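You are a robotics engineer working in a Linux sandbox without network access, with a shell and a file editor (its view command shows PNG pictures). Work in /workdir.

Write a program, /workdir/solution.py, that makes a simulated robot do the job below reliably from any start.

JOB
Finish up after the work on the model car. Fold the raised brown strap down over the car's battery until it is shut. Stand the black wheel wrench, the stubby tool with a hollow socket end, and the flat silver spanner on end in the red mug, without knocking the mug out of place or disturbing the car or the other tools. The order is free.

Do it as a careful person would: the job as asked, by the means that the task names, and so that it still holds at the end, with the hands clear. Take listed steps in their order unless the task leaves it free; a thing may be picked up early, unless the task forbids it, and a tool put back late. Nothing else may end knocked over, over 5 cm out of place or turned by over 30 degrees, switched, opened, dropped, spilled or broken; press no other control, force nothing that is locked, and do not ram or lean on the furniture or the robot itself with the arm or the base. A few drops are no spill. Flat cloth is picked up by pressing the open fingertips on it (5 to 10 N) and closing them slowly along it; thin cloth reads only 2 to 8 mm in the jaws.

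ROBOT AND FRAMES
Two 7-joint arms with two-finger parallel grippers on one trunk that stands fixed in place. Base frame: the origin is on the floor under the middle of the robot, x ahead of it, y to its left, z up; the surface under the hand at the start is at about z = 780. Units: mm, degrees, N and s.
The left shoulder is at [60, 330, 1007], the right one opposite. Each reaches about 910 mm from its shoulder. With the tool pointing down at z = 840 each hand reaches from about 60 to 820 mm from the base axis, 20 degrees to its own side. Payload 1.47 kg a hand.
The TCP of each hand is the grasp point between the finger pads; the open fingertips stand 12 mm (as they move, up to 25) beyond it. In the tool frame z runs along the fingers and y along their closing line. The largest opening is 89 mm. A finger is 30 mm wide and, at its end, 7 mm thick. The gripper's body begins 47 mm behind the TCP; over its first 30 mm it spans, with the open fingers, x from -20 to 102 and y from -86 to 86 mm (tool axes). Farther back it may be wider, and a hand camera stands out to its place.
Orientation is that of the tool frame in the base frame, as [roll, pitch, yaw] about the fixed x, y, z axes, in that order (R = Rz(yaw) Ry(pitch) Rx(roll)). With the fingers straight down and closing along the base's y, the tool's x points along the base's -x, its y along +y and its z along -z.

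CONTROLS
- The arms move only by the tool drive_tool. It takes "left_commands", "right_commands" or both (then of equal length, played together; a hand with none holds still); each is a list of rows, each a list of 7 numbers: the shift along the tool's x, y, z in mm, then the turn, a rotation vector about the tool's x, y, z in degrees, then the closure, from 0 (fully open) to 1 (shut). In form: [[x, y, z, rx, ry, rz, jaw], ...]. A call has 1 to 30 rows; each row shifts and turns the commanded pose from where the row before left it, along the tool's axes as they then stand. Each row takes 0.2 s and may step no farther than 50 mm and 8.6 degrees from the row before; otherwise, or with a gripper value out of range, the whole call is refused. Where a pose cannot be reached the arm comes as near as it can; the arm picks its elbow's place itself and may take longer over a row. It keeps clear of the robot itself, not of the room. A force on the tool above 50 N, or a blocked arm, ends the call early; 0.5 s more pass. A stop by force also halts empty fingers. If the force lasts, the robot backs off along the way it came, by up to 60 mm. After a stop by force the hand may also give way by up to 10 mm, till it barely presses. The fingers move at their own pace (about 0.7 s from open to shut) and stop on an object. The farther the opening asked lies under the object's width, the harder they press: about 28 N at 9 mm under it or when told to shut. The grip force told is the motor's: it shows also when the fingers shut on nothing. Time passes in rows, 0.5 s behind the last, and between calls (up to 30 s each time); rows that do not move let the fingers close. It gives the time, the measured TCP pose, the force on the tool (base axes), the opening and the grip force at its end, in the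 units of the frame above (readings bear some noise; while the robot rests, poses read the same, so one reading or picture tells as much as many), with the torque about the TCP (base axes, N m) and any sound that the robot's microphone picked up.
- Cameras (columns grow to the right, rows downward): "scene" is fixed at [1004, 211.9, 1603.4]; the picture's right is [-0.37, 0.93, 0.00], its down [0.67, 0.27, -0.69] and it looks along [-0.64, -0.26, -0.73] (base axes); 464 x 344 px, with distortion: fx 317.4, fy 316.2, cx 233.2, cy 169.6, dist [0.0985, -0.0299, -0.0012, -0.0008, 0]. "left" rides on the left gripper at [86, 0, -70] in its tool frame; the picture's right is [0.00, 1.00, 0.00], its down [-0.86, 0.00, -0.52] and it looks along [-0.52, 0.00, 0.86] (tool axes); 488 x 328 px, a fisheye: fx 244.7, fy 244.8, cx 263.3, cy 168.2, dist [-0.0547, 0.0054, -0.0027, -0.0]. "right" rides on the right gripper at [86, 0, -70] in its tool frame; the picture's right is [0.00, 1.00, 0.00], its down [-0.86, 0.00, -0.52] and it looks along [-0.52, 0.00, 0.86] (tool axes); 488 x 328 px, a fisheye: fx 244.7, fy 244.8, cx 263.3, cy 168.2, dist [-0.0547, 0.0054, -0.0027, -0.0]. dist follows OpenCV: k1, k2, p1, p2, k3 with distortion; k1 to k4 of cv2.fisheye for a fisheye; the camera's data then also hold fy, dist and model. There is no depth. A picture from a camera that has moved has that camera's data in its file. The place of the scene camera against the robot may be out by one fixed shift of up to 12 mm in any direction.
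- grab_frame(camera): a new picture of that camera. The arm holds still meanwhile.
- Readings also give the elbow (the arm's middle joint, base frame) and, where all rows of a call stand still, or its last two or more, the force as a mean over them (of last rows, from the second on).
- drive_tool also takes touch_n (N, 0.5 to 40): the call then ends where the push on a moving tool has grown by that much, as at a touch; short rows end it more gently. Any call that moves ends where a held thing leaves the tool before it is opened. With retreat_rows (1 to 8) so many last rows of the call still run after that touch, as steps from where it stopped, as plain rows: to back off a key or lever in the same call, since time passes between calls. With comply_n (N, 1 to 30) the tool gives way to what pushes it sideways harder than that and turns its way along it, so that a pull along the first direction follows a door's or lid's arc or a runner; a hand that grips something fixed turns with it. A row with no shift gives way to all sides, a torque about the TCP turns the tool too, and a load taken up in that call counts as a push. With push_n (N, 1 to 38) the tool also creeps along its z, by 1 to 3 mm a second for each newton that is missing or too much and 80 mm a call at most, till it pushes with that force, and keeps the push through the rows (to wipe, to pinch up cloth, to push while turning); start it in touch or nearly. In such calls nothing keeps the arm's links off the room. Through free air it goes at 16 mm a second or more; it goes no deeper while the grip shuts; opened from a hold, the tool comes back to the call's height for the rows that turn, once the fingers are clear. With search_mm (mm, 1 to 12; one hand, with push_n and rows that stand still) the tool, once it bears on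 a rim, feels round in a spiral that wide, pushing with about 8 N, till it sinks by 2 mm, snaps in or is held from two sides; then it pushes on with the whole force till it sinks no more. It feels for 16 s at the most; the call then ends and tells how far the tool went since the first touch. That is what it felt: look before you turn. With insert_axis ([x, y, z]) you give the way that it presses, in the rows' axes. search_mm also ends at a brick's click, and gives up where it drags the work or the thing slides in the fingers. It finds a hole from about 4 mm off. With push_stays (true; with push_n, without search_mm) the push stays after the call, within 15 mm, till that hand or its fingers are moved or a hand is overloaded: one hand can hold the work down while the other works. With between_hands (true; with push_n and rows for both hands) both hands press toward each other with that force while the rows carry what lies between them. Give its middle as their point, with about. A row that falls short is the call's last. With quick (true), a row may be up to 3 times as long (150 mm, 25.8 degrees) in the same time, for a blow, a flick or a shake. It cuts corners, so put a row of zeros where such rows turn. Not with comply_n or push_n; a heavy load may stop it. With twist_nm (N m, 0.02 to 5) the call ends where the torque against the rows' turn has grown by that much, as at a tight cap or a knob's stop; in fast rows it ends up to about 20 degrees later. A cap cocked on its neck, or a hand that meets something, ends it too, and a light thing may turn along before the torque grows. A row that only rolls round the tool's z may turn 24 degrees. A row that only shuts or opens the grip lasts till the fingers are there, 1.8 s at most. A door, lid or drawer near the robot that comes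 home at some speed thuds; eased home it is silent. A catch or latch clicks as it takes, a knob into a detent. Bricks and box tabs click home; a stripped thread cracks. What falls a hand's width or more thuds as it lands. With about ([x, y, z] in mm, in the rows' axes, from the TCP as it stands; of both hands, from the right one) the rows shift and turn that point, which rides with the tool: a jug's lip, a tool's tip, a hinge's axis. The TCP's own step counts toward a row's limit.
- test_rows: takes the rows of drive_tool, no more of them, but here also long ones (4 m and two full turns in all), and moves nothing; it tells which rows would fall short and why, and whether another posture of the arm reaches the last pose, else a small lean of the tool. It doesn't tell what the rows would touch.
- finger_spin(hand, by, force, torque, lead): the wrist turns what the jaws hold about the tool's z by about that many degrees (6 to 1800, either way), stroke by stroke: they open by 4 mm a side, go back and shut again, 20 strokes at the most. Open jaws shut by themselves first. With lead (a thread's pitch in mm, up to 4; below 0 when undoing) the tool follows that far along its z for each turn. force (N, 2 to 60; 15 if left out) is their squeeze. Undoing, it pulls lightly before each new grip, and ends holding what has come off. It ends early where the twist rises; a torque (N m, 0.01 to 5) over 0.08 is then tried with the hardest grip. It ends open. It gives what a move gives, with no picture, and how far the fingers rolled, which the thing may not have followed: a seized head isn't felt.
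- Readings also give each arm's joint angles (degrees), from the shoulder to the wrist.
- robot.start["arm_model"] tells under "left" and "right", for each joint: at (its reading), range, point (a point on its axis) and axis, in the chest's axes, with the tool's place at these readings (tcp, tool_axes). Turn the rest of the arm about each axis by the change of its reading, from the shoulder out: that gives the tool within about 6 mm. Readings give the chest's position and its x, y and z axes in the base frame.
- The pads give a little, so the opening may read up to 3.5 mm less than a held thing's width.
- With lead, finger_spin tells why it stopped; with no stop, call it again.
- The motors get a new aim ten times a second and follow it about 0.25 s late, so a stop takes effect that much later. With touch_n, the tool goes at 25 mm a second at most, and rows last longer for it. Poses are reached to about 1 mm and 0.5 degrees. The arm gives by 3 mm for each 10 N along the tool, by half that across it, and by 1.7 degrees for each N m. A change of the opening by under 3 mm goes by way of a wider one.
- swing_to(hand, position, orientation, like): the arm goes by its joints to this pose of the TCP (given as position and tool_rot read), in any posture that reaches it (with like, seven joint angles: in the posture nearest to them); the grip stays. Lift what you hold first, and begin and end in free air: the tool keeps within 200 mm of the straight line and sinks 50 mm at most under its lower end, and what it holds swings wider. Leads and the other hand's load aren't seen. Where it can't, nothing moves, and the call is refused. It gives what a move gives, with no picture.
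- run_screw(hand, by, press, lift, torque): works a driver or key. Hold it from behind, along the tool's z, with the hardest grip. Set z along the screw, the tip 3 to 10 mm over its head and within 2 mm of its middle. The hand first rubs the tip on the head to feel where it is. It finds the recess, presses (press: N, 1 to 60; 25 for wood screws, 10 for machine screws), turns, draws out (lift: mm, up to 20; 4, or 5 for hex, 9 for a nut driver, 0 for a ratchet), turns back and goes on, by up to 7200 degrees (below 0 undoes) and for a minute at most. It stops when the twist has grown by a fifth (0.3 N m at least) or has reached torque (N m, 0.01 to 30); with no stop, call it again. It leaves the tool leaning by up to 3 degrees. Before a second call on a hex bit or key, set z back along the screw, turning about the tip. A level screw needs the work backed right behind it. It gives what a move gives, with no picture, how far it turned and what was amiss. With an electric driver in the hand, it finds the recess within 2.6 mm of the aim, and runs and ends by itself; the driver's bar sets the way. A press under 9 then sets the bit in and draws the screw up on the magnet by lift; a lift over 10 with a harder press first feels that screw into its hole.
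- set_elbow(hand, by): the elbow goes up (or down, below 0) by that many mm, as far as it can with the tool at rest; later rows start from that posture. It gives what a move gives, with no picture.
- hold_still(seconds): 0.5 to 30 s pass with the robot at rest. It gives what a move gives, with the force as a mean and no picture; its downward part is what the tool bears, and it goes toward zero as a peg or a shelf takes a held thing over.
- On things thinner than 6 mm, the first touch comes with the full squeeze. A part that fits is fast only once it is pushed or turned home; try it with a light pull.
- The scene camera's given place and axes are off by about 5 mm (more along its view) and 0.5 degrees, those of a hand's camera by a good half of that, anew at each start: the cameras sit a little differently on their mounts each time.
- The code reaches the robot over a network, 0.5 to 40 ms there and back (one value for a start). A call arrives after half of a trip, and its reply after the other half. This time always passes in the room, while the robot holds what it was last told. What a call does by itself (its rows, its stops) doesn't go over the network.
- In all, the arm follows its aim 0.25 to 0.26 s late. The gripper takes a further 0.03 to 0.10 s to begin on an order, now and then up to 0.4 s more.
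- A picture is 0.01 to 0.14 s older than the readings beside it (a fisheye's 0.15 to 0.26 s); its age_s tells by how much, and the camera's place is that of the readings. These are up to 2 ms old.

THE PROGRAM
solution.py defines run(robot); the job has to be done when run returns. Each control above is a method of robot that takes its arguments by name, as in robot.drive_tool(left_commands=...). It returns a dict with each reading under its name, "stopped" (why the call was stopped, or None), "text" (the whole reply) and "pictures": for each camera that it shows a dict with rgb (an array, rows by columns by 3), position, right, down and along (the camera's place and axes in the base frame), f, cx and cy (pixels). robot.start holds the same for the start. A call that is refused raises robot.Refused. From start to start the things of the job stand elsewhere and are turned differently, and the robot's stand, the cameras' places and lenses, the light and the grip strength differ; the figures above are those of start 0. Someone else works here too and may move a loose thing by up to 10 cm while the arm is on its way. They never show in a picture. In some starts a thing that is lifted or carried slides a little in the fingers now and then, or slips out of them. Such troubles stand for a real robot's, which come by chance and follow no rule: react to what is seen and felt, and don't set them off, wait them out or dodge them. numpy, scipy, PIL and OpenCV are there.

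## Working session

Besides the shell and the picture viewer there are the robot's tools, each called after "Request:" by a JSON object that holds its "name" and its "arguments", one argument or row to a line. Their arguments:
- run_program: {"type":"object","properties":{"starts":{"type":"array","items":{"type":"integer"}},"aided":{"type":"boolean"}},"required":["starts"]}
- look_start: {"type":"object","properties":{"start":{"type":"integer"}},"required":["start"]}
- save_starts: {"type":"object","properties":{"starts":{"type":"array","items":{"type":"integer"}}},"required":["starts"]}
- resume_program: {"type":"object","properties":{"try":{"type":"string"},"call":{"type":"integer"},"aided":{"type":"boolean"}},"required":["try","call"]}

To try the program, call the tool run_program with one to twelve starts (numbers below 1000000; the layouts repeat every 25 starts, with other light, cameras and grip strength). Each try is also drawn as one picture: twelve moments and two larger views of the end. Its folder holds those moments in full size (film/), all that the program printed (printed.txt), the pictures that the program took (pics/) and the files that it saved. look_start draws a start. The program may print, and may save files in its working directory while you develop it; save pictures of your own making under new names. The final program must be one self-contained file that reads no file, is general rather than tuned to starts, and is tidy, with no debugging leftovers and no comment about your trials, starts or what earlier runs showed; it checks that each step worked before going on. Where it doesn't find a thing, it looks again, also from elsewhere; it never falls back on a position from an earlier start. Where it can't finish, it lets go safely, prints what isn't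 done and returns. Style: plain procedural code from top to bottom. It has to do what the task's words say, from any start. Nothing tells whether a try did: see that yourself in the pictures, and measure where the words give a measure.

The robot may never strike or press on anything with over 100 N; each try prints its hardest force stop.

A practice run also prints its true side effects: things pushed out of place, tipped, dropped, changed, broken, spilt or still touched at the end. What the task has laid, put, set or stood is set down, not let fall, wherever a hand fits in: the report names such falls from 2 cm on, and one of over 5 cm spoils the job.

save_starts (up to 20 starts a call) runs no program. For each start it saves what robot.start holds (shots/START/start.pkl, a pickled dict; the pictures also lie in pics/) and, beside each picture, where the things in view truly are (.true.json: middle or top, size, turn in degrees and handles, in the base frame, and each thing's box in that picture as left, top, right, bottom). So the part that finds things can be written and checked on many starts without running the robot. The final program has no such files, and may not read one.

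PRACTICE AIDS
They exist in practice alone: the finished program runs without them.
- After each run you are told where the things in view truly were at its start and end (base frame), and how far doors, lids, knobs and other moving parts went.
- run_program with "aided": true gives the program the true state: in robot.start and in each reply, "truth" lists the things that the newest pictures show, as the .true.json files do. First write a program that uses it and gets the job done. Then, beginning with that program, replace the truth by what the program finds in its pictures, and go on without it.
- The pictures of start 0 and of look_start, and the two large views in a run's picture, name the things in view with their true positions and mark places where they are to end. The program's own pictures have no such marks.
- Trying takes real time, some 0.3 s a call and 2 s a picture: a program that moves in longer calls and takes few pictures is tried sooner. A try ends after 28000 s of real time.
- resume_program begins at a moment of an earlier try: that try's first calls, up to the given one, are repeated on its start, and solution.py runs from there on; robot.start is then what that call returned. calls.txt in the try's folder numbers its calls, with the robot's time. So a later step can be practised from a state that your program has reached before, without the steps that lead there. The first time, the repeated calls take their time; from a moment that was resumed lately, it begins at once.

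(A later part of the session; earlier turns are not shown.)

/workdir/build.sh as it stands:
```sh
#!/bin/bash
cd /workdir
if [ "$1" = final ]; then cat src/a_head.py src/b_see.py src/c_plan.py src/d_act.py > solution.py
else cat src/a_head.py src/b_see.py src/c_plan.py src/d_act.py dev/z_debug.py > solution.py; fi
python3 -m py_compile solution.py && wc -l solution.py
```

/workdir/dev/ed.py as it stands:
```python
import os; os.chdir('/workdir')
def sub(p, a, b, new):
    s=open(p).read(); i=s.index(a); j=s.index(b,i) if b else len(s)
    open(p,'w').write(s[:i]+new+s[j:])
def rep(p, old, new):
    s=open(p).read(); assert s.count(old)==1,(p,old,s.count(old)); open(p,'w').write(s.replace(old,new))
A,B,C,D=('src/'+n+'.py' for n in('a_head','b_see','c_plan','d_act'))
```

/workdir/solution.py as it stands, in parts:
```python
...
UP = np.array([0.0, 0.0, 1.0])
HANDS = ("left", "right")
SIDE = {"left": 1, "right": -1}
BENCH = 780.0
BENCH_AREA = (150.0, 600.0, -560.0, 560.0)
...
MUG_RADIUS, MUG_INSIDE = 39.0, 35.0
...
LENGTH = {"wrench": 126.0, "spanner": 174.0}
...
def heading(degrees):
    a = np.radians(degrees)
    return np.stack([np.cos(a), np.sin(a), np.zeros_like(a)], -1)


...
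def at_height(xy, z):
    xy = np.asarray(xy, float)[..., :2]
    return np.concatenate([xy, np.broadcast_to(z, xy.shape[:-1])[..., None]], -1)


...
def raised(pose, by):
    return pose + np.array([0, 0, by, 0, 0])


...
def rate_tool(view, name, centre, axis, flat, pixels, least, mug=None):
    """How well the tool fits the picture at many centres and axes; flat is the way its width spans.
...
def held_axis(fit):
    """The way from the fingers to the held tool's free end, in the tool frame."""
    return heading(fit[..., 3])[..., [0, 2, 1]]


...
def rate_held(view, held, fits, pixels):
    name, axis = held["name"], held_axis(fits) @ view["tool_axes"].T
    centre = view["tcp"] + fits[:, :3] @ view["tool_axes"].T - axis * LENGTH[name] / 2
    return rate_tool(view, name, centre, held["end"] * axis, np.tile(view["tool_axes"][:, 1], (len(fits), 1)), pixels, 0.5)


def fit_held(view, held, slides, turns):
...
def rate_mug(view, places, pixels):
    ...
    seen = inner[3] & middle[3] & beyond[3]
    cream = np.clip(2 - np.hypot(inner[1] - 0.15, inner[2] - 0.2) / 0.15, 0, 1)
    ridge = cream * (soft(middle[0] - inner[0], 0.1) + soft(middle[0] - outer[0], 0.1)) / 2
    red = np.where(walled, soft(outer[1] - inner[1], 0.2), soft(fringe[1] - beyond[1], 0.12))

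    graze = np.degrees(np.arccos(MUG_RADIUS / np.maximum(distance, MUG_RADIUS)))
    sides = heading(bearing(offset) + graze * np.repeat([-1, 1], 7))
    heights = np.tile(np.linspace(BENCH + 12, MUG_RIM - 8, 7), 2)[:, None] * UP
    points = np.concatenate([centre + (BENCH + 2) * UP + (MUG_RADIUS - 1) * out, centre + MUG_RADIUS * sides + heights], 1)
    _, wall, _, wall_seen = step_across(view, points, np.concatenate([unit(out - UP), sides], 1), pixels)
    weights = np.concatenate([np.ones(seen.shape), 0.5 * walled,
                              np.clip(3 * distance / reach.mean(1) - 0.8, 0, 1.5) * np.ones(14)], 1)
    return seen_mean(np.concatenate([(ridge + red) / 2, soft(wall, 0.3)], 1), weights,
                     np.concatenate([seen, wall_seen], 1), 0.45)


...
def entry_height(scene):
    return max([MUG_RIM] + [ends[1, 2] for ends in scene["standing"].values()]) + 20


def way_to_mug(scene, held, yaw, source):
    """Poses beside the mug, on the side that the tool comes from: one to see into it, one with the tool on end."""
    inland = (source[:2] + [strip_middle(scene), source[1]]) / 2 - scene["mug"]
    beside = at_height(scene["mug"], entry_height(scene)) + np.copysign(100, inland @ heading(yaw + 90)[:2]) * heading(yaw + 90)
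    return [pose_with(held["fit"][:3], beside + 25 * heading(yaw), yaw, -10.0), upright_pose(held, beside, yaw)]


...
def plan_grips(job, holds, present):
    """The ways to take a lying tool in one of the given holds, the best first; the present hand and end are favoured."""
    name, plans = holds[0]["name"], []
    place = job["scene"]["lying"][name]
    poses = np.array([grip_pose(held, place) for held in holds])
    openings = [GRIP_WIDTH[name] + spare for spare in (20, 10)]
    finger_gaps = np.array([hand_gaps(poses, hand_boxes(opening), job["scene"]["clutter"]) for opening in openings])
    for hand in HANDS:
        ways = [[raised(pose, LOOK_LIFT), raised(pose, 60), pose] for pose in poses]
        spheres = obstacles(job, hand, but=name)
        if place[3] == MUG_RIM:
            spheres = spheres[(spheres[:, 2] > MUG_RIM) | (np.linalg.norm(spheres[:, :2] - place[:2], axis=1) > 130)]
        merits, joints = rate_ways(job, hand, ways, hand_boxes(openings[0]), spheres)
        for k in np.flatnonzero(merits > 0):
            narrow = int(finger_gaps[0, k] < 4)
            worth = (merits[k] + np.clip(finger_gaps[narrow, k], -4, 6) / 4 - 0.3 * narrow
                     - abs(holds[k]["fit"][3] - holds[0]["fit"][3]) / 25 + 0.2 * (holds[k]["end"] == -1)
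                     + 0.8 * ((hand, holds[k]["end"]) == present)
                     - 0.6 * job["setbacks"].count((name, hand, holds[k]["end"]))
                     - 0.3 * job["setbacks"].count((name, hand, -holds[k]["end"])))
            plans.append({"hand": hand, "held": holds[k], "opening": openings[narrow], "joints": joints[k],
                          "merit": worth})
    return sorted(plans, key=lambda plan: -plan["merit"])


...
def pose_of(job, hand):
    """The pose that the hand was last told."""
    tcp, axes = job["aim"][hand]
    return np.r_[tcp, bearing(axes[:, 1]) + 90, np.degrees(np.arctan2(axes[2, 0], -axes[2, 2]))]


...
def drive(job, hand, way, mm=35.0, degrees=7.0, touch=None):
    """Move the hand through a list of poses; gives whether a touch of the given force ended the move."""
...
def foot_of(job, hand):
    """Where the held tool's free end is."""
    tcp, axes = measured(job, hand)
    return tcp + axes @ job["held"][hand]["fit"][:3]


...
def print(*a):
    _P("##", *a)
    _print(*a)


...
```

```bash
cd /workdir && sed -n 1,340p src/d_act.py
```

```text
# ---------------------------------------------------------------- moving and looking

def measured(job, hand):
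    reading = job["reading"]
    return (np.array(reading[hand + "_position"], float),
            Rotation.from_euler("xyz", reading[hand + "_tool_rot"], degrees=True).as_matrix())


def joints_of(job, hand):
    return np.array(job["reading"][hand + "_joint angles"], float)


def opening_of(job, hand):
    return job["reading"][hand + "_opening"]


def pose_of(job, hand):
    """The pose that the hand was last told."""
    tcp, axes = job["aim"][hand]
    return np.r_[tcp, bearing(axes[:, 1]) + 90, np.degrees(np.arctan2(axes[2, 0], -axes[2, 2]))]


def note_aim(job, hand, poses):
    """Note which of the told poses the hand has come to; gives whether it is at one of them."""
    tcp, axes = measured(job, hand)
    told = tool_axes(poses[:, 3], poses[:, 4])
    turned = np.degrees(Rotation.from_matrix(axes.T @ told).magnitude())
    miss = np.linalg.norm(poses[:, :3] - tcp, axis=1) + 2 * turned
    k = np.argmin(miss)
    job["aim"][hand] = (poses[k, :3], told[k]) if miss[k] < 5 else (tcp, axes)
    return miss[k] < 9


def steps_along(job, hand, way, mm, degrees):
    """The poses, and the rows of drive_tool, that lead the hand through a list of poses."""
    (tcp, axes), now = job["aim"][hand], pose_of(job, hand)
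    askew = Rotation.from_matrix(axes.T @ tool_axes(now[3], now[4])).as_rotvec(degrees=True)
    righting = int(np.linalg.norm(askew) / 5 + 0.9)
    poses, rows = [now], []
    for _ in range(righting):
        poses.append(now)
        rows.append(np.r_[0, 0, 0, askew / righting, job["closure"][hand]].tolist())
        axes = axes @ Rotation.from_rotvec(askew / righting, degrees=True).as_matrix()
    way = np.array(way, float)
    way[:, 3] += 360 * np.round((now[3] - way[0, 3]) / 360)
    for corner in way:
        change = corner - poses[-1]
        count = int(max(np.linalg.norm(change[:3]) / mm, np.linalg.norm(change[3:]) / degrees)) + 1
        for pose in np.linspace(poses[-1], corner, count + 1)[1:]:
            ahead = tool_axes(pose[3], pose[4])
            turn = Rotation.from_matrix(axes.T @ ahead).as_rotvec(degrees=True)
            poses.append(pose)
            rows.append(np.r_[axes.T @ (pose[:3] - tcp), turn, job["closure"][hand]].tolist())
            tcp, axes = pose[:3], ahead
    return np.array(poses), rows


def can_follow(job, hand, way):
    _, rows = steps_along(job, hand, way, 400, 30)
    return hand + " hand would fall short" not in job["robot"].test_rows(**{hand + "_commands": rows[:30]})


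def drive(job, hand, way, mm=35.0, degrees=7.0, touch=None):
    """Move the hand through a list of poses; gives whether a touch of the given force ended the move."""
    poses, rows = steps_along(job, hand, way, mm, degrees)
    options = {"touch_n": touch} if touch else {}
    for first in range(0, len(rows), 30):
        try:
            job["reading"] = job["robot"].drive_tool(**{hand + "_commands": rows[first:first + 30]}, **options)
        except job["robot"].Refused as refusal:
            raise Setback(f"a move of the {hand} arm was refused: {refusal}") from None
        job["heard"] += str(job["reading"].get("heard", ""))
        stopped, part = job["reading"]["stopped"], poses[first:first + 31]
        arrived = note_aim(job, hand, between([part], 12)[0] if stopped else part[-1:])
        if job["held"][hand] and opening_of(job, hand) < 3:
            raise Setback(f"the {job['held'][hand]['name']} slipped out of the fingers")
        if stopped and touch and "as much as was asked" in stopped:
            return True
        if stopped or not arrived:
            raise Setback(stopped or f"the {hand} arm fell short of its way")
    return False


def set_fingers(job, hand, opening):
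    if job["closure"][hand] != 1 - opening / FULL_OPENING:
        job["closure"][hand] = 1 - opening / FULL_OPENING
        job["reading"] = job["robot"].drive_tool(**{hand + "_commands": [[0] * 6 + [job["closure"][hand]]]})


def rise(job, hand):
    """Bring an empty hand up to the height of travel; an arm near the end of its reach does so on a slant."""
    now = pose_of(job, hand)
    if now[2] > TRAVEL_HEIGHT - 30:
        return
    top = raised(now, TRAVEL_HEIGHT - now[2])
    if can_follow(job, hand, [top]):
        drive(job, hand, [raised(now, 30)], mm=10.0)
        drive(job, hand, [top])
        return
    outward = np.r_[heading(bearing(now[:3] - job["models"][hand]["points"][0])), 0, 0]
    for share, offset in itertools.product((0.7, 0.4, 0.15), (-60, 60, -130, 130)):
        way = [now + share * (top - now), top + offset * outward]
        if can_follow(job, hand, way) and not drive(job, hand, way, mm=5.0, touch=4.0):
            return
    raise Setback(f"the {hand} hand finds no way up")


def swing_once(job, hand, pose, joints):
    """Gives whether the robot had a way to the pose."""
    orientation = Rotation.from_matrix(tool_axes(pose[3], pose[4])).as_euler("xyz", degrees=True)
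    try:
        job["reading"] = job["robot"].swing_to(hand=hand, position=pose[:3].tolist(), orientation=orientation.tolist(),
                                               like=joints.tolist())
    except job["robot"].Refused:
        return False
    job["last hand"] = hand
    if not note_aim(job, hand, pose[None]):
        raise Setback(f"the {hand} arm did not arrive: {job['reading']['stopped']}")
    return True


def swing(job, hand, pose, joints):
    """Bring an empty hand up to a safe height and over to a pose, the other hand out of its way."""
    other, model = HANDS[hand == "left"], job["models"][hand]
    if pose is not PARK[hand] and np.linalg.norm(pose_of(job, other)[:3] - PARK[other][:3]) > 20:
        park(job, other)
    rise(job, hand)
    if not swing_once(job, hand, pose, joints):
        between_joints = (joints_of(job, hand) + joints)[None] / 2
        tcp, axes, _, _ = forward(model, between_joints)
        halfway = np.r_[tcp[0, :2], TRAVEL_HEIGHT + 40, bearing(axes[0, :, 1]) + 90, 0.0]
        if not (swing_once(job, hand, halfway, solve(model, between_joints, halfway[None], 15)[0][0])
                and swing_once(job, hand, pose, joints)):
            raise Setback(f"the {hand} arm cannot swing to where it should")


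def park(job, hand):
    swing(job, hand, PARK[hand], job["models"][hand]["parked"])


def view_of(job, hand, picture):
    """A picture made ready for use; open, empty fingers in it serve to place the camera better."""
    camera, opening = job["cameras"][hand], opening_of(job, hand)
    view = make_view(picture, *measured(job, hand), opening, camera)
    if opening > 30 and not job["held"][hand]:
        shift, rating = fit_camera(view, opening)
        if rating > camera["rating"]:
            camera.update(shift=camera["shift"] + shift, rating=rating)
            view["position"] = view["position"] + view["tool_axes"] @ shift
    return view


def look(job, hand):
    return view_of(job, hand, job["robot"].grab_frame(camera=hand)["pictures"][hand])


def look_from(job, poses, costs=0.0):
    """A picture from that one of the poses, each with its cost, which an empty hand reaches best."""
    choices = []
    for hand in HANDS:
        merits, joints = rate_ways(job, hand, [[pose] for pose in poses], hand_boxes(FULL_OPENING),
                                   obstacles(job, hand), (-25, 0, 25))
        merits -= costs + np.abs(joints - joints_of(job, hand)).max(1) / 400 + 0.4 * (hand != job["last hand"])
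        choices += [(merits[k], hand, poses[k], joints[k]) for k in np.flatnonzero(merits > -50)]
    for _, hand, pose, joints in sorted(choices, key=lambda choice: -choice[0])[:6]:
        try:
            swing(job, hand, pose, joints)
        except Setback as setback:
            print("Looking from elsewhere:", setback)
            continue
        set_fingers(job, hand, FULL_OPENING)
        return look(job, hand)
    raise Setback("no hand gets to where it should look from")


def look_over(job, place):
    """A picture of a place on the bench from above."""
    return look_from(job, [pose_with(CAMERA, at_height(place, BENCH + 390) + 40 * heading(yaw), yaw, 12.0)
                           for yaw in LOOK_YAWS + job["look turn"]])


def lookouts(job, near):
    """Pictures for a search along the whole bench, the nearest to a place first."""
    places = [(400, -250), (400, 250), (280, 0), (500, 0), (350, -450), (350, 450)]
    for place in sorted(places, key=lambda place: 0 if near is None else np.hypot(*(near[:2] - place))):
        try:
            yield place, look_over(job, place)
        except Setback as setback:
            print("Skipped a look:", setback)


# ---------------------------------------------------------------- keeping track of things

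def note_mug(job, view, area):
    """Look for the mug in an area of a picture; gives how far it has moved, or None if it is not seen."""
    scene = job["scene"]
    place, rating = find_mug(view, area)
    if rating < SEEN["mug"]:
        return None
    moved = np.inf if scene["mug"] is None else np.linalg.norm(place - scene["mug"])
    if moved > 15:
        scene["handle free"] = np.zeros(len(HANDLE_WAYS), bool)
    scene["mug"] = place
    scene["handle free"] |= handle_free(view, place)
    return moved


def note_tool(job, view, name, near, reach, strictness=1.0):
    """Look for a lying tool round a place in a picture; gives how far it has moved, or None if it is not seen."""
    scene = job["scene"]
    found = [find_tool(view, name, area_round(near, reach), scene["car"])]
    if np.abs(scene["mug"] - near[:2]).max() < reach + MUG_RADIUS:
        found.append(find_tool(view, name, area_round(scene["mug"], MUG_RADIUS), None, MUG_RIM))
    place, rating = max(found, key=lambda item: item[1])
    if rating < strictness * SEEN[name]:
        return None
    before, scene["lying"][name] = scene["lying"].get(name), place
    if before is None:
        return np.inf
    return np.linalg.norm(lying_ends(name, place) - lying_ends(name, before), axis=1).max()


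def note_held(job, hand, view):
    """Measure how the tool sits in the fingers; gives how far its free end has shifted, or None if it is not seen."""
    held = job["held"][hand]
    fit, rating = fit_held(view, held, np.arange(-14.0, 15.0, 2.0), np.arange(-12.0, 13.0, 1.5))
    if rating < SEEN_HELD[held["name"]]:
        fit, rating = fit_held(view, held, np.arange(-30.0, 21.0, 2.0), np.arange(-25.0, 46.0, 1.5))
        if rating < SEEN_HELD[held["name"]] + 0.12:
            return None
    shift = np.linalg.norm(fit[:3] - held["fit"][:3])
    if shift > 3:
        held["fit"] = fit
    return shift


def survey(job):
    """First places of the car, the mug and the tools, from the pictures of the start."""
    scene = job["scene"]
    views = [view_of(job, hand, job["robot"].start["pictures"][hand]) for hand in HANDS]
    car, rating = find_car(views)
    if rating >= SEEN["car"]:
        scene["car"] = car
    place, rating = max((find_mug(view, BENCH_AREA) for view in views), key=lambda item: item[1])
    if rating >= SEEN["mug"]:
        scene["mug"] = place
        scene["handle free"] = np.any([handle_free(view, place) for view in views], 0)
    for name in LENGTH:
        places = [find_tool(view, name, BENCH_AREA, scene["car"])[0] for view in views]
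        ratings = np.array([[fit_lying(view, name, place)[1] - doubt_at(scene["car"], place) for view in views]
                            for place in places])
        best = np.argmax(ratings.max(1) + 0.5 * ratings.min(1))
        if ratings[best].max() >= SEEN[name]:
            scene["lying"][name] = places[best]
            views = [without_wrench(view, lying_ends(name, places[best])) for view in views]


def search_mug(job):
    for place, view in lookouts(job, job["scene"]["mug"]):
        if note_mug(job, view, area_round(place, 280)) is not None:
            return
    raise Setback("the mug was not found")


def views_of_mug(job):
    """Pictures of the mug from above and from two sides, with the bare bench behind it where that can be."""
    scene, yaws = job["scene"], LOOK_YAWS + job["look turn"]
    for _ in range(4):
        views = [look_over(job, scene["mug"])]
        moved = note_mug(job, views[0], area_round(scene["mug"], 150))
        if moved is None:
            search_mug(job)
        elif moved < 50:
            poses = [pose_with(CAMERA, at_height(scene["mug"], MUG_RIM + 230) + 225 * heading(yaw), yaw, -10.0)
                     for yaw in yaws]
            costs = np.abs(scene["mug"][0] - 180 * heading(yaws)[:, 0] - strip_middle(scene)) / 500
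            views.append(look_from(job, poses, costs))
            apart = np.abs(wrap(yaws - pose_of(job, job["last hand"])[3]))
            views.append(look_from(job, poses, costs + np.abs(apart - 100) / 50))
            if all(np.linalg.norm(fit_mug(view, scene["mug"])[0] - scene["mug"]) < 9 for view in views[1:]):
                return views
    raise Setback("the mug does not stay in one place")


def inspect_mug(job):
    """Note which tools stand in the mug or lie across it."""
    scene, views = job["scene"], views_of_mug(job)
    for view in views[1:]:
        scene["handle free"] |= handle_free(view, scene["mug"])
    scene["standing"] = {}
    for name in LENGTH:
        if name not in scene["lying"] or scene["lying"][name][3] == MUG_RIM:
            scene["lying"].pop(name, None)
            ends, rating = fit_standing(views, name, scene["mug"])
            across, _ = find_tool(views[0], name, area_round(scene["mug"], MUG_RADIUS), None, MUG_RIM)
            if np.mean([fit_lying(view, name, across)[1] for view in views]) > max(rating, SEEN[name]):
                scene["lying"][name] = across
            elif rating >= SEEN_STANDING[name]:
                scene["standing"][name] = ends - at_height(scene["mug"], 0.0)
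                if name == "wrench":
                    views = [without_wrench(view, ends) for view in views]


def locate(job, name):
    """Look for a tool where it was last, then in the mug, then along the whole bench."""
    scene, near = job["scene"], job["last seen"].get(name)
    left_in_mug = near is not None and np.linalg.norm(near[:2] - scene["mug"]) < MUG_RADIUS
    if near is not None and not left_in_mug:
        if note_tool(job, look_over(job, near), name, near, 220) is not None:
            return
    for _ in range(3 if left_in_mug else int(near is not None)):
        inspect_mug(job)
        if name in scene["standing"] or name in scene["lying"]:
            return
        job["look turn"] += LOOK_TURN
    for place, view in lookouts(job, near):
        if note_tool(job, view, name, place, 220) is not None:
            return
    job["last seen"][name] = scene["mug"]
    raise Setback(f"the {name} was not found")


# ---------------------------------------------------------------- the strap

def inspect_strap(job):
    """Look at the strap from three places and refine the car's place; gives the strap's angle."""
    scene = job["scene"]
    if scene["car"] is None:
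        car, rating = find_car([look_from(job, [pose_with(CAMERA, np.array([380, y, BENCH + 400]), 180, -10.0)])
                                for y in (-150, 200)])
        if rating < SEEN["car"]:
            raise Setback("the car was not found")
        scene["car"] = car
    car, views = scene["car"], []
    for offset in ([0, -20, 0], [0, 140, 0], [-90, 60, 0]):
        poses = [pose_with(CAMERA, on_car(car, HINGE + offset + [-back, 0, height])[0], car[2] + 180, pitch)
                 for back, height, pitch in STRAP_LOOKS]
        views.append(look_from(job, poses, 0.3 * np.arange(len(poses))))
```

```bash
cd /workdir && sed -n 341,700p src/d_act.py
```

```text
    car, rating = fit_car(views, car)
    car, angle, strap_rating = fit_strap(views, car)
    if rating < SEEN["car"] or strap_rating < SEEN["strap"]:
        scene["car"] = None
        raise Setback("the strap is not seen where the car should have it")
    scene["car"] = car
    return angle


def fold_strap(job, angle, force):
    """Lay the strap down with the shut fingertips and press it home; gives whether it was felt to shut."""
    for plan in plan_strap(job, angle)[:4]:
        hand, way = plan["hand"], plan["way"]
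        swing(job, hand, way[0], plan["joints"])
        if can_follow(job, hand, way[1:]):
            break
    else:
        raise Setback("no arm can follow the strap")
    set_fingers(job, hand, 0.0)
    job["heard"] = ""
    drive(job, hand, way[1:2])
    blocked = drive(job, hand, way[2:-1], mm=5.0, touch=6.0)
    pressed = not blocked and drive(job, hand, [raised(way[-1], -9)], mm=1.0, touch=force)
    now = pose_of(job, hand)
    drive(job, hand, [raised(now, 40), np.r_[now[:2] + way[0, :2] - way[1, :2], way[0, 2:]]])
    if blocked:
        raise Setback("the fingers met something on the strap's way down")
    return "click" in job["heard"] or (pressed and now[2] < way[-1, 2] + 2)


def shut_strap(job):
    """Gives whether the strap was felt and seen to be shut."""
    felt_shut, force = False, 8.0
    for _ in range(6):
        try:
            angle = inspect_strap(job)
            if felt_shut and angle < 8:
                return True
            felt_shut, force = fold_strap(job, angle, force), min(force + 3, 14.0)
        except Setback as setback:
            print("Strap:", setback)
            recover(job)
    return False


# ---------------------------------------------------------------- taking a tool

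def approach_tool(job, name):
    """Bring a hand over the tool, leaning along it, until what it sees from there agrees with its plan."""
    scene = job["scene"]
    scene["clutter"] = np.zeros((0, 4))
    plan = choose_grip(job, name)
    for _ in range(6):
        hand, end, place = plan["hand"], plan["held"]["end"], scene["lying"][name]
        try:
            swing(job, hand, raised(grip_pose(plan["held"], place), LOOK_LIFT), plan["joints"])
        except Setback:
            job["setbacks"].append((name, hand, end))
            raise
        set_fingers(job, hand, FULL_OPENING)
        view = look(job, hand)
        moved = note_tool(job, view, name, place, 140)
        if moved is None:
            raise Setback(f"the {name} is no longer where it was")
        note_mug(job, view, area_round(scene["mug"], 120))
        scene["clutter"] = find_clutter(view, name, scene["lying"][name])
        plan = choose_grip(job, name, (hand, end))
        if moved < 30:
            pose = grip_pose(plan["held"], scene["lying"][name])
            if ((plan["hand"], plan["held"]["end"]) == (hand, end)
                    and can_follow(job, hand, [raised(pose, 60), pose, raised(pose, 120)])):
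                return plan
            job["setbacks"].append((name, hand, end))
            plan = choose_grip(job, name)
    raise Setback(f"no arm gets at the {name}")


def take_tool(job, name):
    """Grip the lying tool near one end and lift it; gives the hand that holds it."""
    scene, plan = job["scene"], approach_tool(job, name)
    hand, held, level = plan["hand"], plan["held"], scene["lying"][name][3]
    set_fingers(job, hand, plan["opening"])
    for height, touch in ((70, None), (32, 4.0)) if held["can stand"] else ((150, None),):
        if drive(job, hand, [raised(grip_pose(held, scene["lying"][name]), height)], touch=touch):
            raise Setback(f"the hand met something over the {name}")
        moved = note_tool(job, look(job, hand), name, scene["lying"][name], 110, 0.75)
        if moved is None or moved > 12:
            raise Setback(f"the {name} has moved")
    pose = grip_pose(held, scene["lying"][name])
    if drive(job, hand, [raised(pose, 6)], mm=4.0, touch=3.0):
        raise Setback(f"the fingers met something beside the {name}")
    if drive(job, hand, [raised(pose, -10 if level == BENCH else -2)], mm=0.8, touch=3.0):
        drive(job, hand, [raised(pose_of(job, hand), 0.2 + fingertip(GRIP_WIDTH[name]) - fingertip(plan["opening"]))])
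    elif level == BENCH:
        raise Setback("the fingertips did not find the bench")
    set_fingers(job, hand, 0.0)
    sits_well = abs(opening_of(job, hand) - GRIP_WIDTH[name]) < 5
    if sits_well and held["can stand"]:
        fit, rating = fit_held(look(job, hand), held, np.arange(-40.0, 21.0), [0.0])
        slide = (fit[:3] - held["fit"][:3]) @ held_axis(held["fit"])
        held["fit"][:3] += slide * held_axis(held["fit"])
        sits_well = rating >= SEEN_HELD[name] and abs(slide) < GRIP_PLAY[name]
    if not sits_well:
        set_fingers(job, hand, plan["opening"])
        job["setbacks"].append((name, hand, held["end"]))
        raise Setback(f"the {name} does not sit in the fingers as it should")
    held["source"] = scene["lying"].pop(name)
    job["held"][hand], pose = held, pose_of(job, hand)
    drive(job, hand, [raised(pose, 20)], mm=10.0)
    drive(job, hand, [raised(pose, 120 if level == BENCH else 70)], mm=25.0)
    return hand


# ---------------------------------------------------------------- standing a tool in the mug

def carry(job, hand, goal):
    """Carry the held tool to a pose; gives whether there was a way."""
    for way in plan_carry(job, hand, job["held"][hand], goal):
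        if can_follow(job, hand, way):
            drive(job, hand, way, mm=30.0, degrees=8.0)
            return True
    return False


def foot_of(job, hand):
    """Where the held tool's free end is."""
    tcp, axes = measured(job, hand)
    return tcp + axes @ job["held"][hand]["fit"][:3]


def bring_to_mug(job, hand):
    """Carry the tool to beside the mug, until the plan suits what the camera sees from there; gives the yaw."""
    scene, held = job["scene"], job["held"][hand]
    yaws = [yaw for yaw, _ in plan_stand(job, hand, held, held["source"])]
    for _ in range(5):
        yaw = next((yaw for yaw in yaws[:6] if carry(job, hand, way_to_mug(scene, held, yaw, held["source"])[0])), None)
        if yaw is None:
            raise Setback(f"there is no way to stand the {held['name']} in the mug as it is held")
        view = look(job, hand)
        shift = note_held(job, hand, view)
        view = without_held(view, held)
        moved = note_mug(job, view, area_round(scene["mug"], 150))
        if moved is None:
            drive(job, hand, [raised(pose_of(job, hand), 90) + [0, 0, 0, 0, 25]])
            view = without_held(look(job, hand), held)
            if note_mug(job, view, area_round(scene["mug"], 250)) is None:
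                raise Setback("the mug is no longer where it was")
        elif shift is None:
            job["bad yaws"].append(yaw)
        elif moved < 10 and shift < 10:
            return yaw
        for other in scene["standing"]:
            ends, rating = fit_standing([view], other, scene["mug"])
            if rating >= SEEN_STANDING[other] + 0.15:
                scene["standing"][other] = ends - at_height(scene["mug"], 0.0)
        yaws = [yaw for yaw, _ in plan_stand(job, hand, held, held["source"])]
    raise Setback(f"the mug and the {held['name']} are not seen to keep their places")


def lower_into_mug(job, hand, yaw):
    """Turn the tool on end and lower it into the mug; gives whether its foot bears on the mug's floor."""
    scene, held = job["scene"], job["held"][hand]

    def pose_at(height, share=0.0):
        """Into an empty mug the foot goes at its middle; the share tells how far it is from there to its spot."""
        foot = scene["mug"] + spot * (1.0 if scene["standing"] else share)
        return upright_pose(held, at_height(foot, height), yaw, lean * share)

    spot, lean, _ = best_spot(scene, held, yaw)
    way = [way_to_mug(scene, held, yaw, held["source"])[1], pose_at(entry_height(scene))]
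    if not can_follow(job, hand, way + [pose_at(MUG_FLOOR, 1.0)]):
        job["bad yaws"].append(yaw)
        return False
    drive(job, hand, way, mm=30.0)
    note_held(job, hand, look(job, hand))
    if drive(job, hand, [pose_at(entry_height(scene)), pose_at(MUG_RIM + 8)], mm=4.0, touch=3.0):
        job["bad yaws"].append(yaw)
        return False
    view = look(job, hand)
    if mug_gone(without_held(view, held), scene["mug"]) or (note_held(job, hand, view) or 0) > 12:
        return False
    spot, lean, worth = best_spot(scene, held, yaw)
    if worth < -50 or drive(job, hand, [pose_at(MUG_RIM + 8), pose_at(MUG_FLOOR + 45)], mm=4.0, touch=3.0):
        job["bad yaws"].append(yaw)
        return False
    if mug_gone(without_held(look(job, hand), held), scene["mug"]):
        return False
    way = [pose_at(MUG_FLOOR + 45 - 37 * share, share) for share in (0.33, 0.67, 1.0)]
    touched = drive(job, hand, way, mm=3.0, degrees=1.5, touch=3.0)
    touched = touched or drive(job, hand, [pose_at(MUG_FLOOR - 14, 1.0)], mm=0.8, touch=2.5)
    if touched and foot_of(job, hand)[2] < MUG_FLOOR + 12:
        return True
    job["bad yaws"].append(yaw)
    return False


def lift_tool(job, hand):
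    """Raise the held tool straight up until it is clear of the mug."""
    rise = entry_height(job["scene"]) + 10 - foot_of(job, hand)[2]
    if rise > 0:
        drive(job, hand, [raised(pose_of(job, hand), rise)], mm=12.0)


def open_hand(job, hand):
    job["last seen"][job["held"][hand]["name"]] = foot_of(job, hand)
    job["held"][hand] = None
    set_fingers(job, hand, RELEASE_OPENING)


def let_go(job, hand):
    """Leave the tool standing in the mug and draw the fingers back off it."""
    open_hand(job, hand)
    drive(job, hand, [backed_off(pose_of(job, hand))], mm=8.0)


def lay_down(job, hand, here=False):
    """Lay the held tool on a free place of the bench or, if told so or with no way to one, on what is under it."""
    held = job["held"][hand]
    if not here:
        if np.linalg.norm(foot_of(job, hand)[:2] - job["scene"]["mug"]) < MUG_RADIUS:
            lift_tool(job, hand)
        for place in free_places(job, hand, held)[:8]:
            if carry(job, hand, raised(grip_pose(held, place), 100)):
                drive(job, hand, [raised(grip_pose(held, place), 45)])
                break
    now = pose_of(job, hand)
    drive(job, hand, [raised(now, BENCH - now[2])], mm=2.0, touch=3.0)
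    open_hand(job, hand)


def recover(job):
    """After a setback: lay down what is still held, and bring the hands up."""
    for hand in HANDS:
        for attempt in range(4):
            try:
                if job["held"][hand] and opening_of(job, hand) < 3:
                    open_hand(job, hand)
                elif job["held"][hand]:
                    lay_down(job, hand, here=attempt > 1)
                rise(job, hand)
                break
            except Setback as setback:
                print("Recovering:", setback)


def choose_far_side(job):
    """The side of the mug that the spanner's hand is least likely to come from: there the wrench goes."""
    scene = job["scene"]
    source = scene["lying"].get("spanner", scene["mug"])
    held = nominal_hold("spanner", -1, TILTS[0], REACH["spanner", -1])
    merits = np.maximum(stand_merits(job, HANDS[int(source[1] < -100)], held, source), 0)
    merits = sum(np.roll(merits, shift) for shift in range(-2, 3))
    scene["far side"] = -heading(STAND_YAWS[np.argmax(merits)])[:2]


def stand_tool(job, name):
    """Take a lying tool and stand it in the mug; one that cannot be gripped near an end is only shifted."""
    job["bad yaws"] = []
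    choose_far_side(job)
    hand = take_tool(job, name)
    if not job["held"][hand]["can stand"]:
        lay_down(job, hand)
        return
    for _ in range(4):
        if lower_into_mug(job, hand, bring_to_mug(job, hand)):
            let_go(job, hand)
            return
        print(f"The {name} did not go into the mug as planned; looking again.")
        lift_tool(job, hand)
    raise Setback(f"the {name} does not go into the mug")


def stand_tools(job):
    """Stand the tools in the mug, the wrench first, until both are seen there or have had their tries."""
    scene = job["scene"]
    for name in 2 * list(LENGTH):
        for _ in range(MOST_STEPS):
            if name in scene["standing"] or any(job["held"].values()):
                break
            try:
                if scene["mug"] is None:
                    search_mug(job)
                elif name in scene["lying"]:
                    stand_tool(job, name)
                else:
                    locate(job, name)
            except Setback as setback:
                print(f"{name.capitalize()}:", setback)
                if name in scene["lying"]:
                    job["last seen"][name] = scene["lying"].pop(name)
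                job["look turn"] += LOOK_TURN
                recover(job)


# ---------------------------------------------------------------- the job

def run(robot):
    job = {"robot": robot, "reading": robot.start, "models": {hand: arm_model(robot.start, hand) for hand in HANDS},
           "cameras": {hand: {"shift": np.zeros(3), "rating": SEEN["fingers"]} for hand in HANDS},
           "closure": dict.fromkeys(HANDS, 0.0), "held": dict.fromkeys(HANDS), "heard": "", "last hand": "right",
           "last seen": {}, "setbacks": [], "look turn": 0.0, "bad yaws": [],
           "scene": {"car": None, "mug": None, "handle free": None, "far side": None, "clutter": None,
                     "lying": {}, "standing": {}}}
    job["aim"] = {hand: measured(job, hand) for hand in HANDS}
    survey(job)

    missing = [] if shut_strap(job) else ["the strap is not shut"]
    stand_tools(job)
    missing += [f"the {name} does not stand in the mug" for name in LENGTH if name not in job["scene"]["standing"]]

    recover(job)
    try:
        park(job, job["last hand"])
    except Setback as setback:
        print("Parking:", setback)
    print("Not done: " + "; ".join(missing) + "." if missing else "The strap is shut and both tools stand in the mug.")
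```

```bash
cd /workdir/dev && python3 - <<'E'
from ed import *
rep(B, '''    name, axis = held["name"], held_axis(fits) @ view["tool_axes"].T
    centre = view["tcp"] + fits[:, :3] @ view["tool_axes"].T - axis * LENGTH[name] / 2
    return rate_tool(view, name, centre, held["end"] * axis, np.tile(view["tool_axes"][:, 1], (len(fits), 1)), pixels, 0.5)
''', '''    name, axis = held["name"], held_axis(fits) @ view["tool_axes"].T
    centre = view["tcp"] + fits[:, :3] @ view["tool_axes"].T - axis * LENGTH[name] / 2
    flat = np.tile(view["tool_axes"][:, 1], (len(fits), 1))
    return rate_tool(view, name, centre, held["end"] * axis, flat, pixels, 0.5)
''')
rep(B, '''    points = np.concatenate([centre + (BENCH + 2) * UP + (MUG_RADIUS - 1) * out, centre + MUG_RADIUS * sides + heights], 1)
''', '''    foot = centre + (BENCH + 2) * UP + (MUG_RADIUS - 1) * out
    points = np.concatenate([foot, centre + MUG_RADIUS * sides + heights], 1)
''')
rep(C, '''    beside = at_height(scene["mug"], entry_height(scene)) + np.copysign(100, inland @ heading(yaw + 90)[:2]) * heading(yaw + 90)
''', '''    aside = heading(yaw + 90)
    beside = at_height(scene["mug"], entry_height(scene)) + np.copysign(100, inland @ aside[:2]) * aside
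''')
rep(C, '''"""The ways to take a lying tool in one of the given holds, the best first; the present hand and end are favoured."""''',
 '''"""The ways to take a lying tool in one of the given holds, the best first; the present hand and end count more."""''')
rep(D, '''    rise = entry_height(job["scene"]) + 10 - foot_of(job, hand)[2]
    if rise > 0:
        drive(job, hand, [raised(pose_of(job, hand), rise)], mm=12.0)
''', '''    lift = entry_height(job["scene"]) + 10 - foot_of(job, hand)[2]
    if lift > 0:
        drive(job, hand, [raised(pose_of(job, hand), lift)], mm=12.0)
''')
E
cd /workdir && ./build.sh final && awk 'length>120 {print FILENAME": "FNR": "length}' solution.py; python3 -m pyflakes solution.py 2>&1 | head; python3 - <<'E'
import ast,re,collections
src=open('/workdir/solution.py').read()
t=ast.parse(src)
names=collections.Counter(n.id for n in ast.walk(t) if isinstance(n,ast.Name) and isinstance(n.ctx,ast.Load))
for n in t.body:
    if isinstance(n,(ast.FunctionDef,ast.ClassDef)):
        if names[n.name]==0: print('unused def',n.name)
    elif isinstance(n,ast.Assign):
        for x in ast.walk(n.targets[0]):
            if isinstance(x,ast.Name) and names[x.id]==0: print('unused const',x.id)
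for f in ast.walk(t):
    if isinstance(f,ast.FunctionDef):
        st={n.id for n in ast.walk(f) if isinstance(n,ast.Name) and isinstance(n.ctx,ast.Store)}|{a.arg for a in f.args.args}
        ld={n.id for n in ast.walk(f) if isinstance(n,ast.Name) and isinstance(n.ctx,ast.Load)}
        u=st-ld-{'_'}
        if u: print(f.name,u)
print(re.findall(r'truth|open\(|pickle|debug|imwrite',src))
E
```

```text
1664 solution.py
python3.13: No module named pyflakes
unused const SIDE
unused def run
[]
```

```bash
cd /workdir/dev && grep -n "SIDE\b" z_debug.py ../src/*.py | grep -v INSIDE; python3 - <<'E'
from ed import *
rep(A, 'SIDE = {"left": 1, "right": -1}\n', '')
E
cd /workdir && ./build.sh final && cp solution.py dev/final_v1.py && tail -5 solution.py
```

```text
../src/a_head.py:17:SIDE = {"left": 1, "right": -1}
1663 solution.py
    try:
        park(job, job["last hand"])
    except Setback as setback:
        print("Parking:", setback)
    print("Not done: " + "; ".join(missing) + "." if missing else "The strap is shut and both tools stand in the mug.")
```

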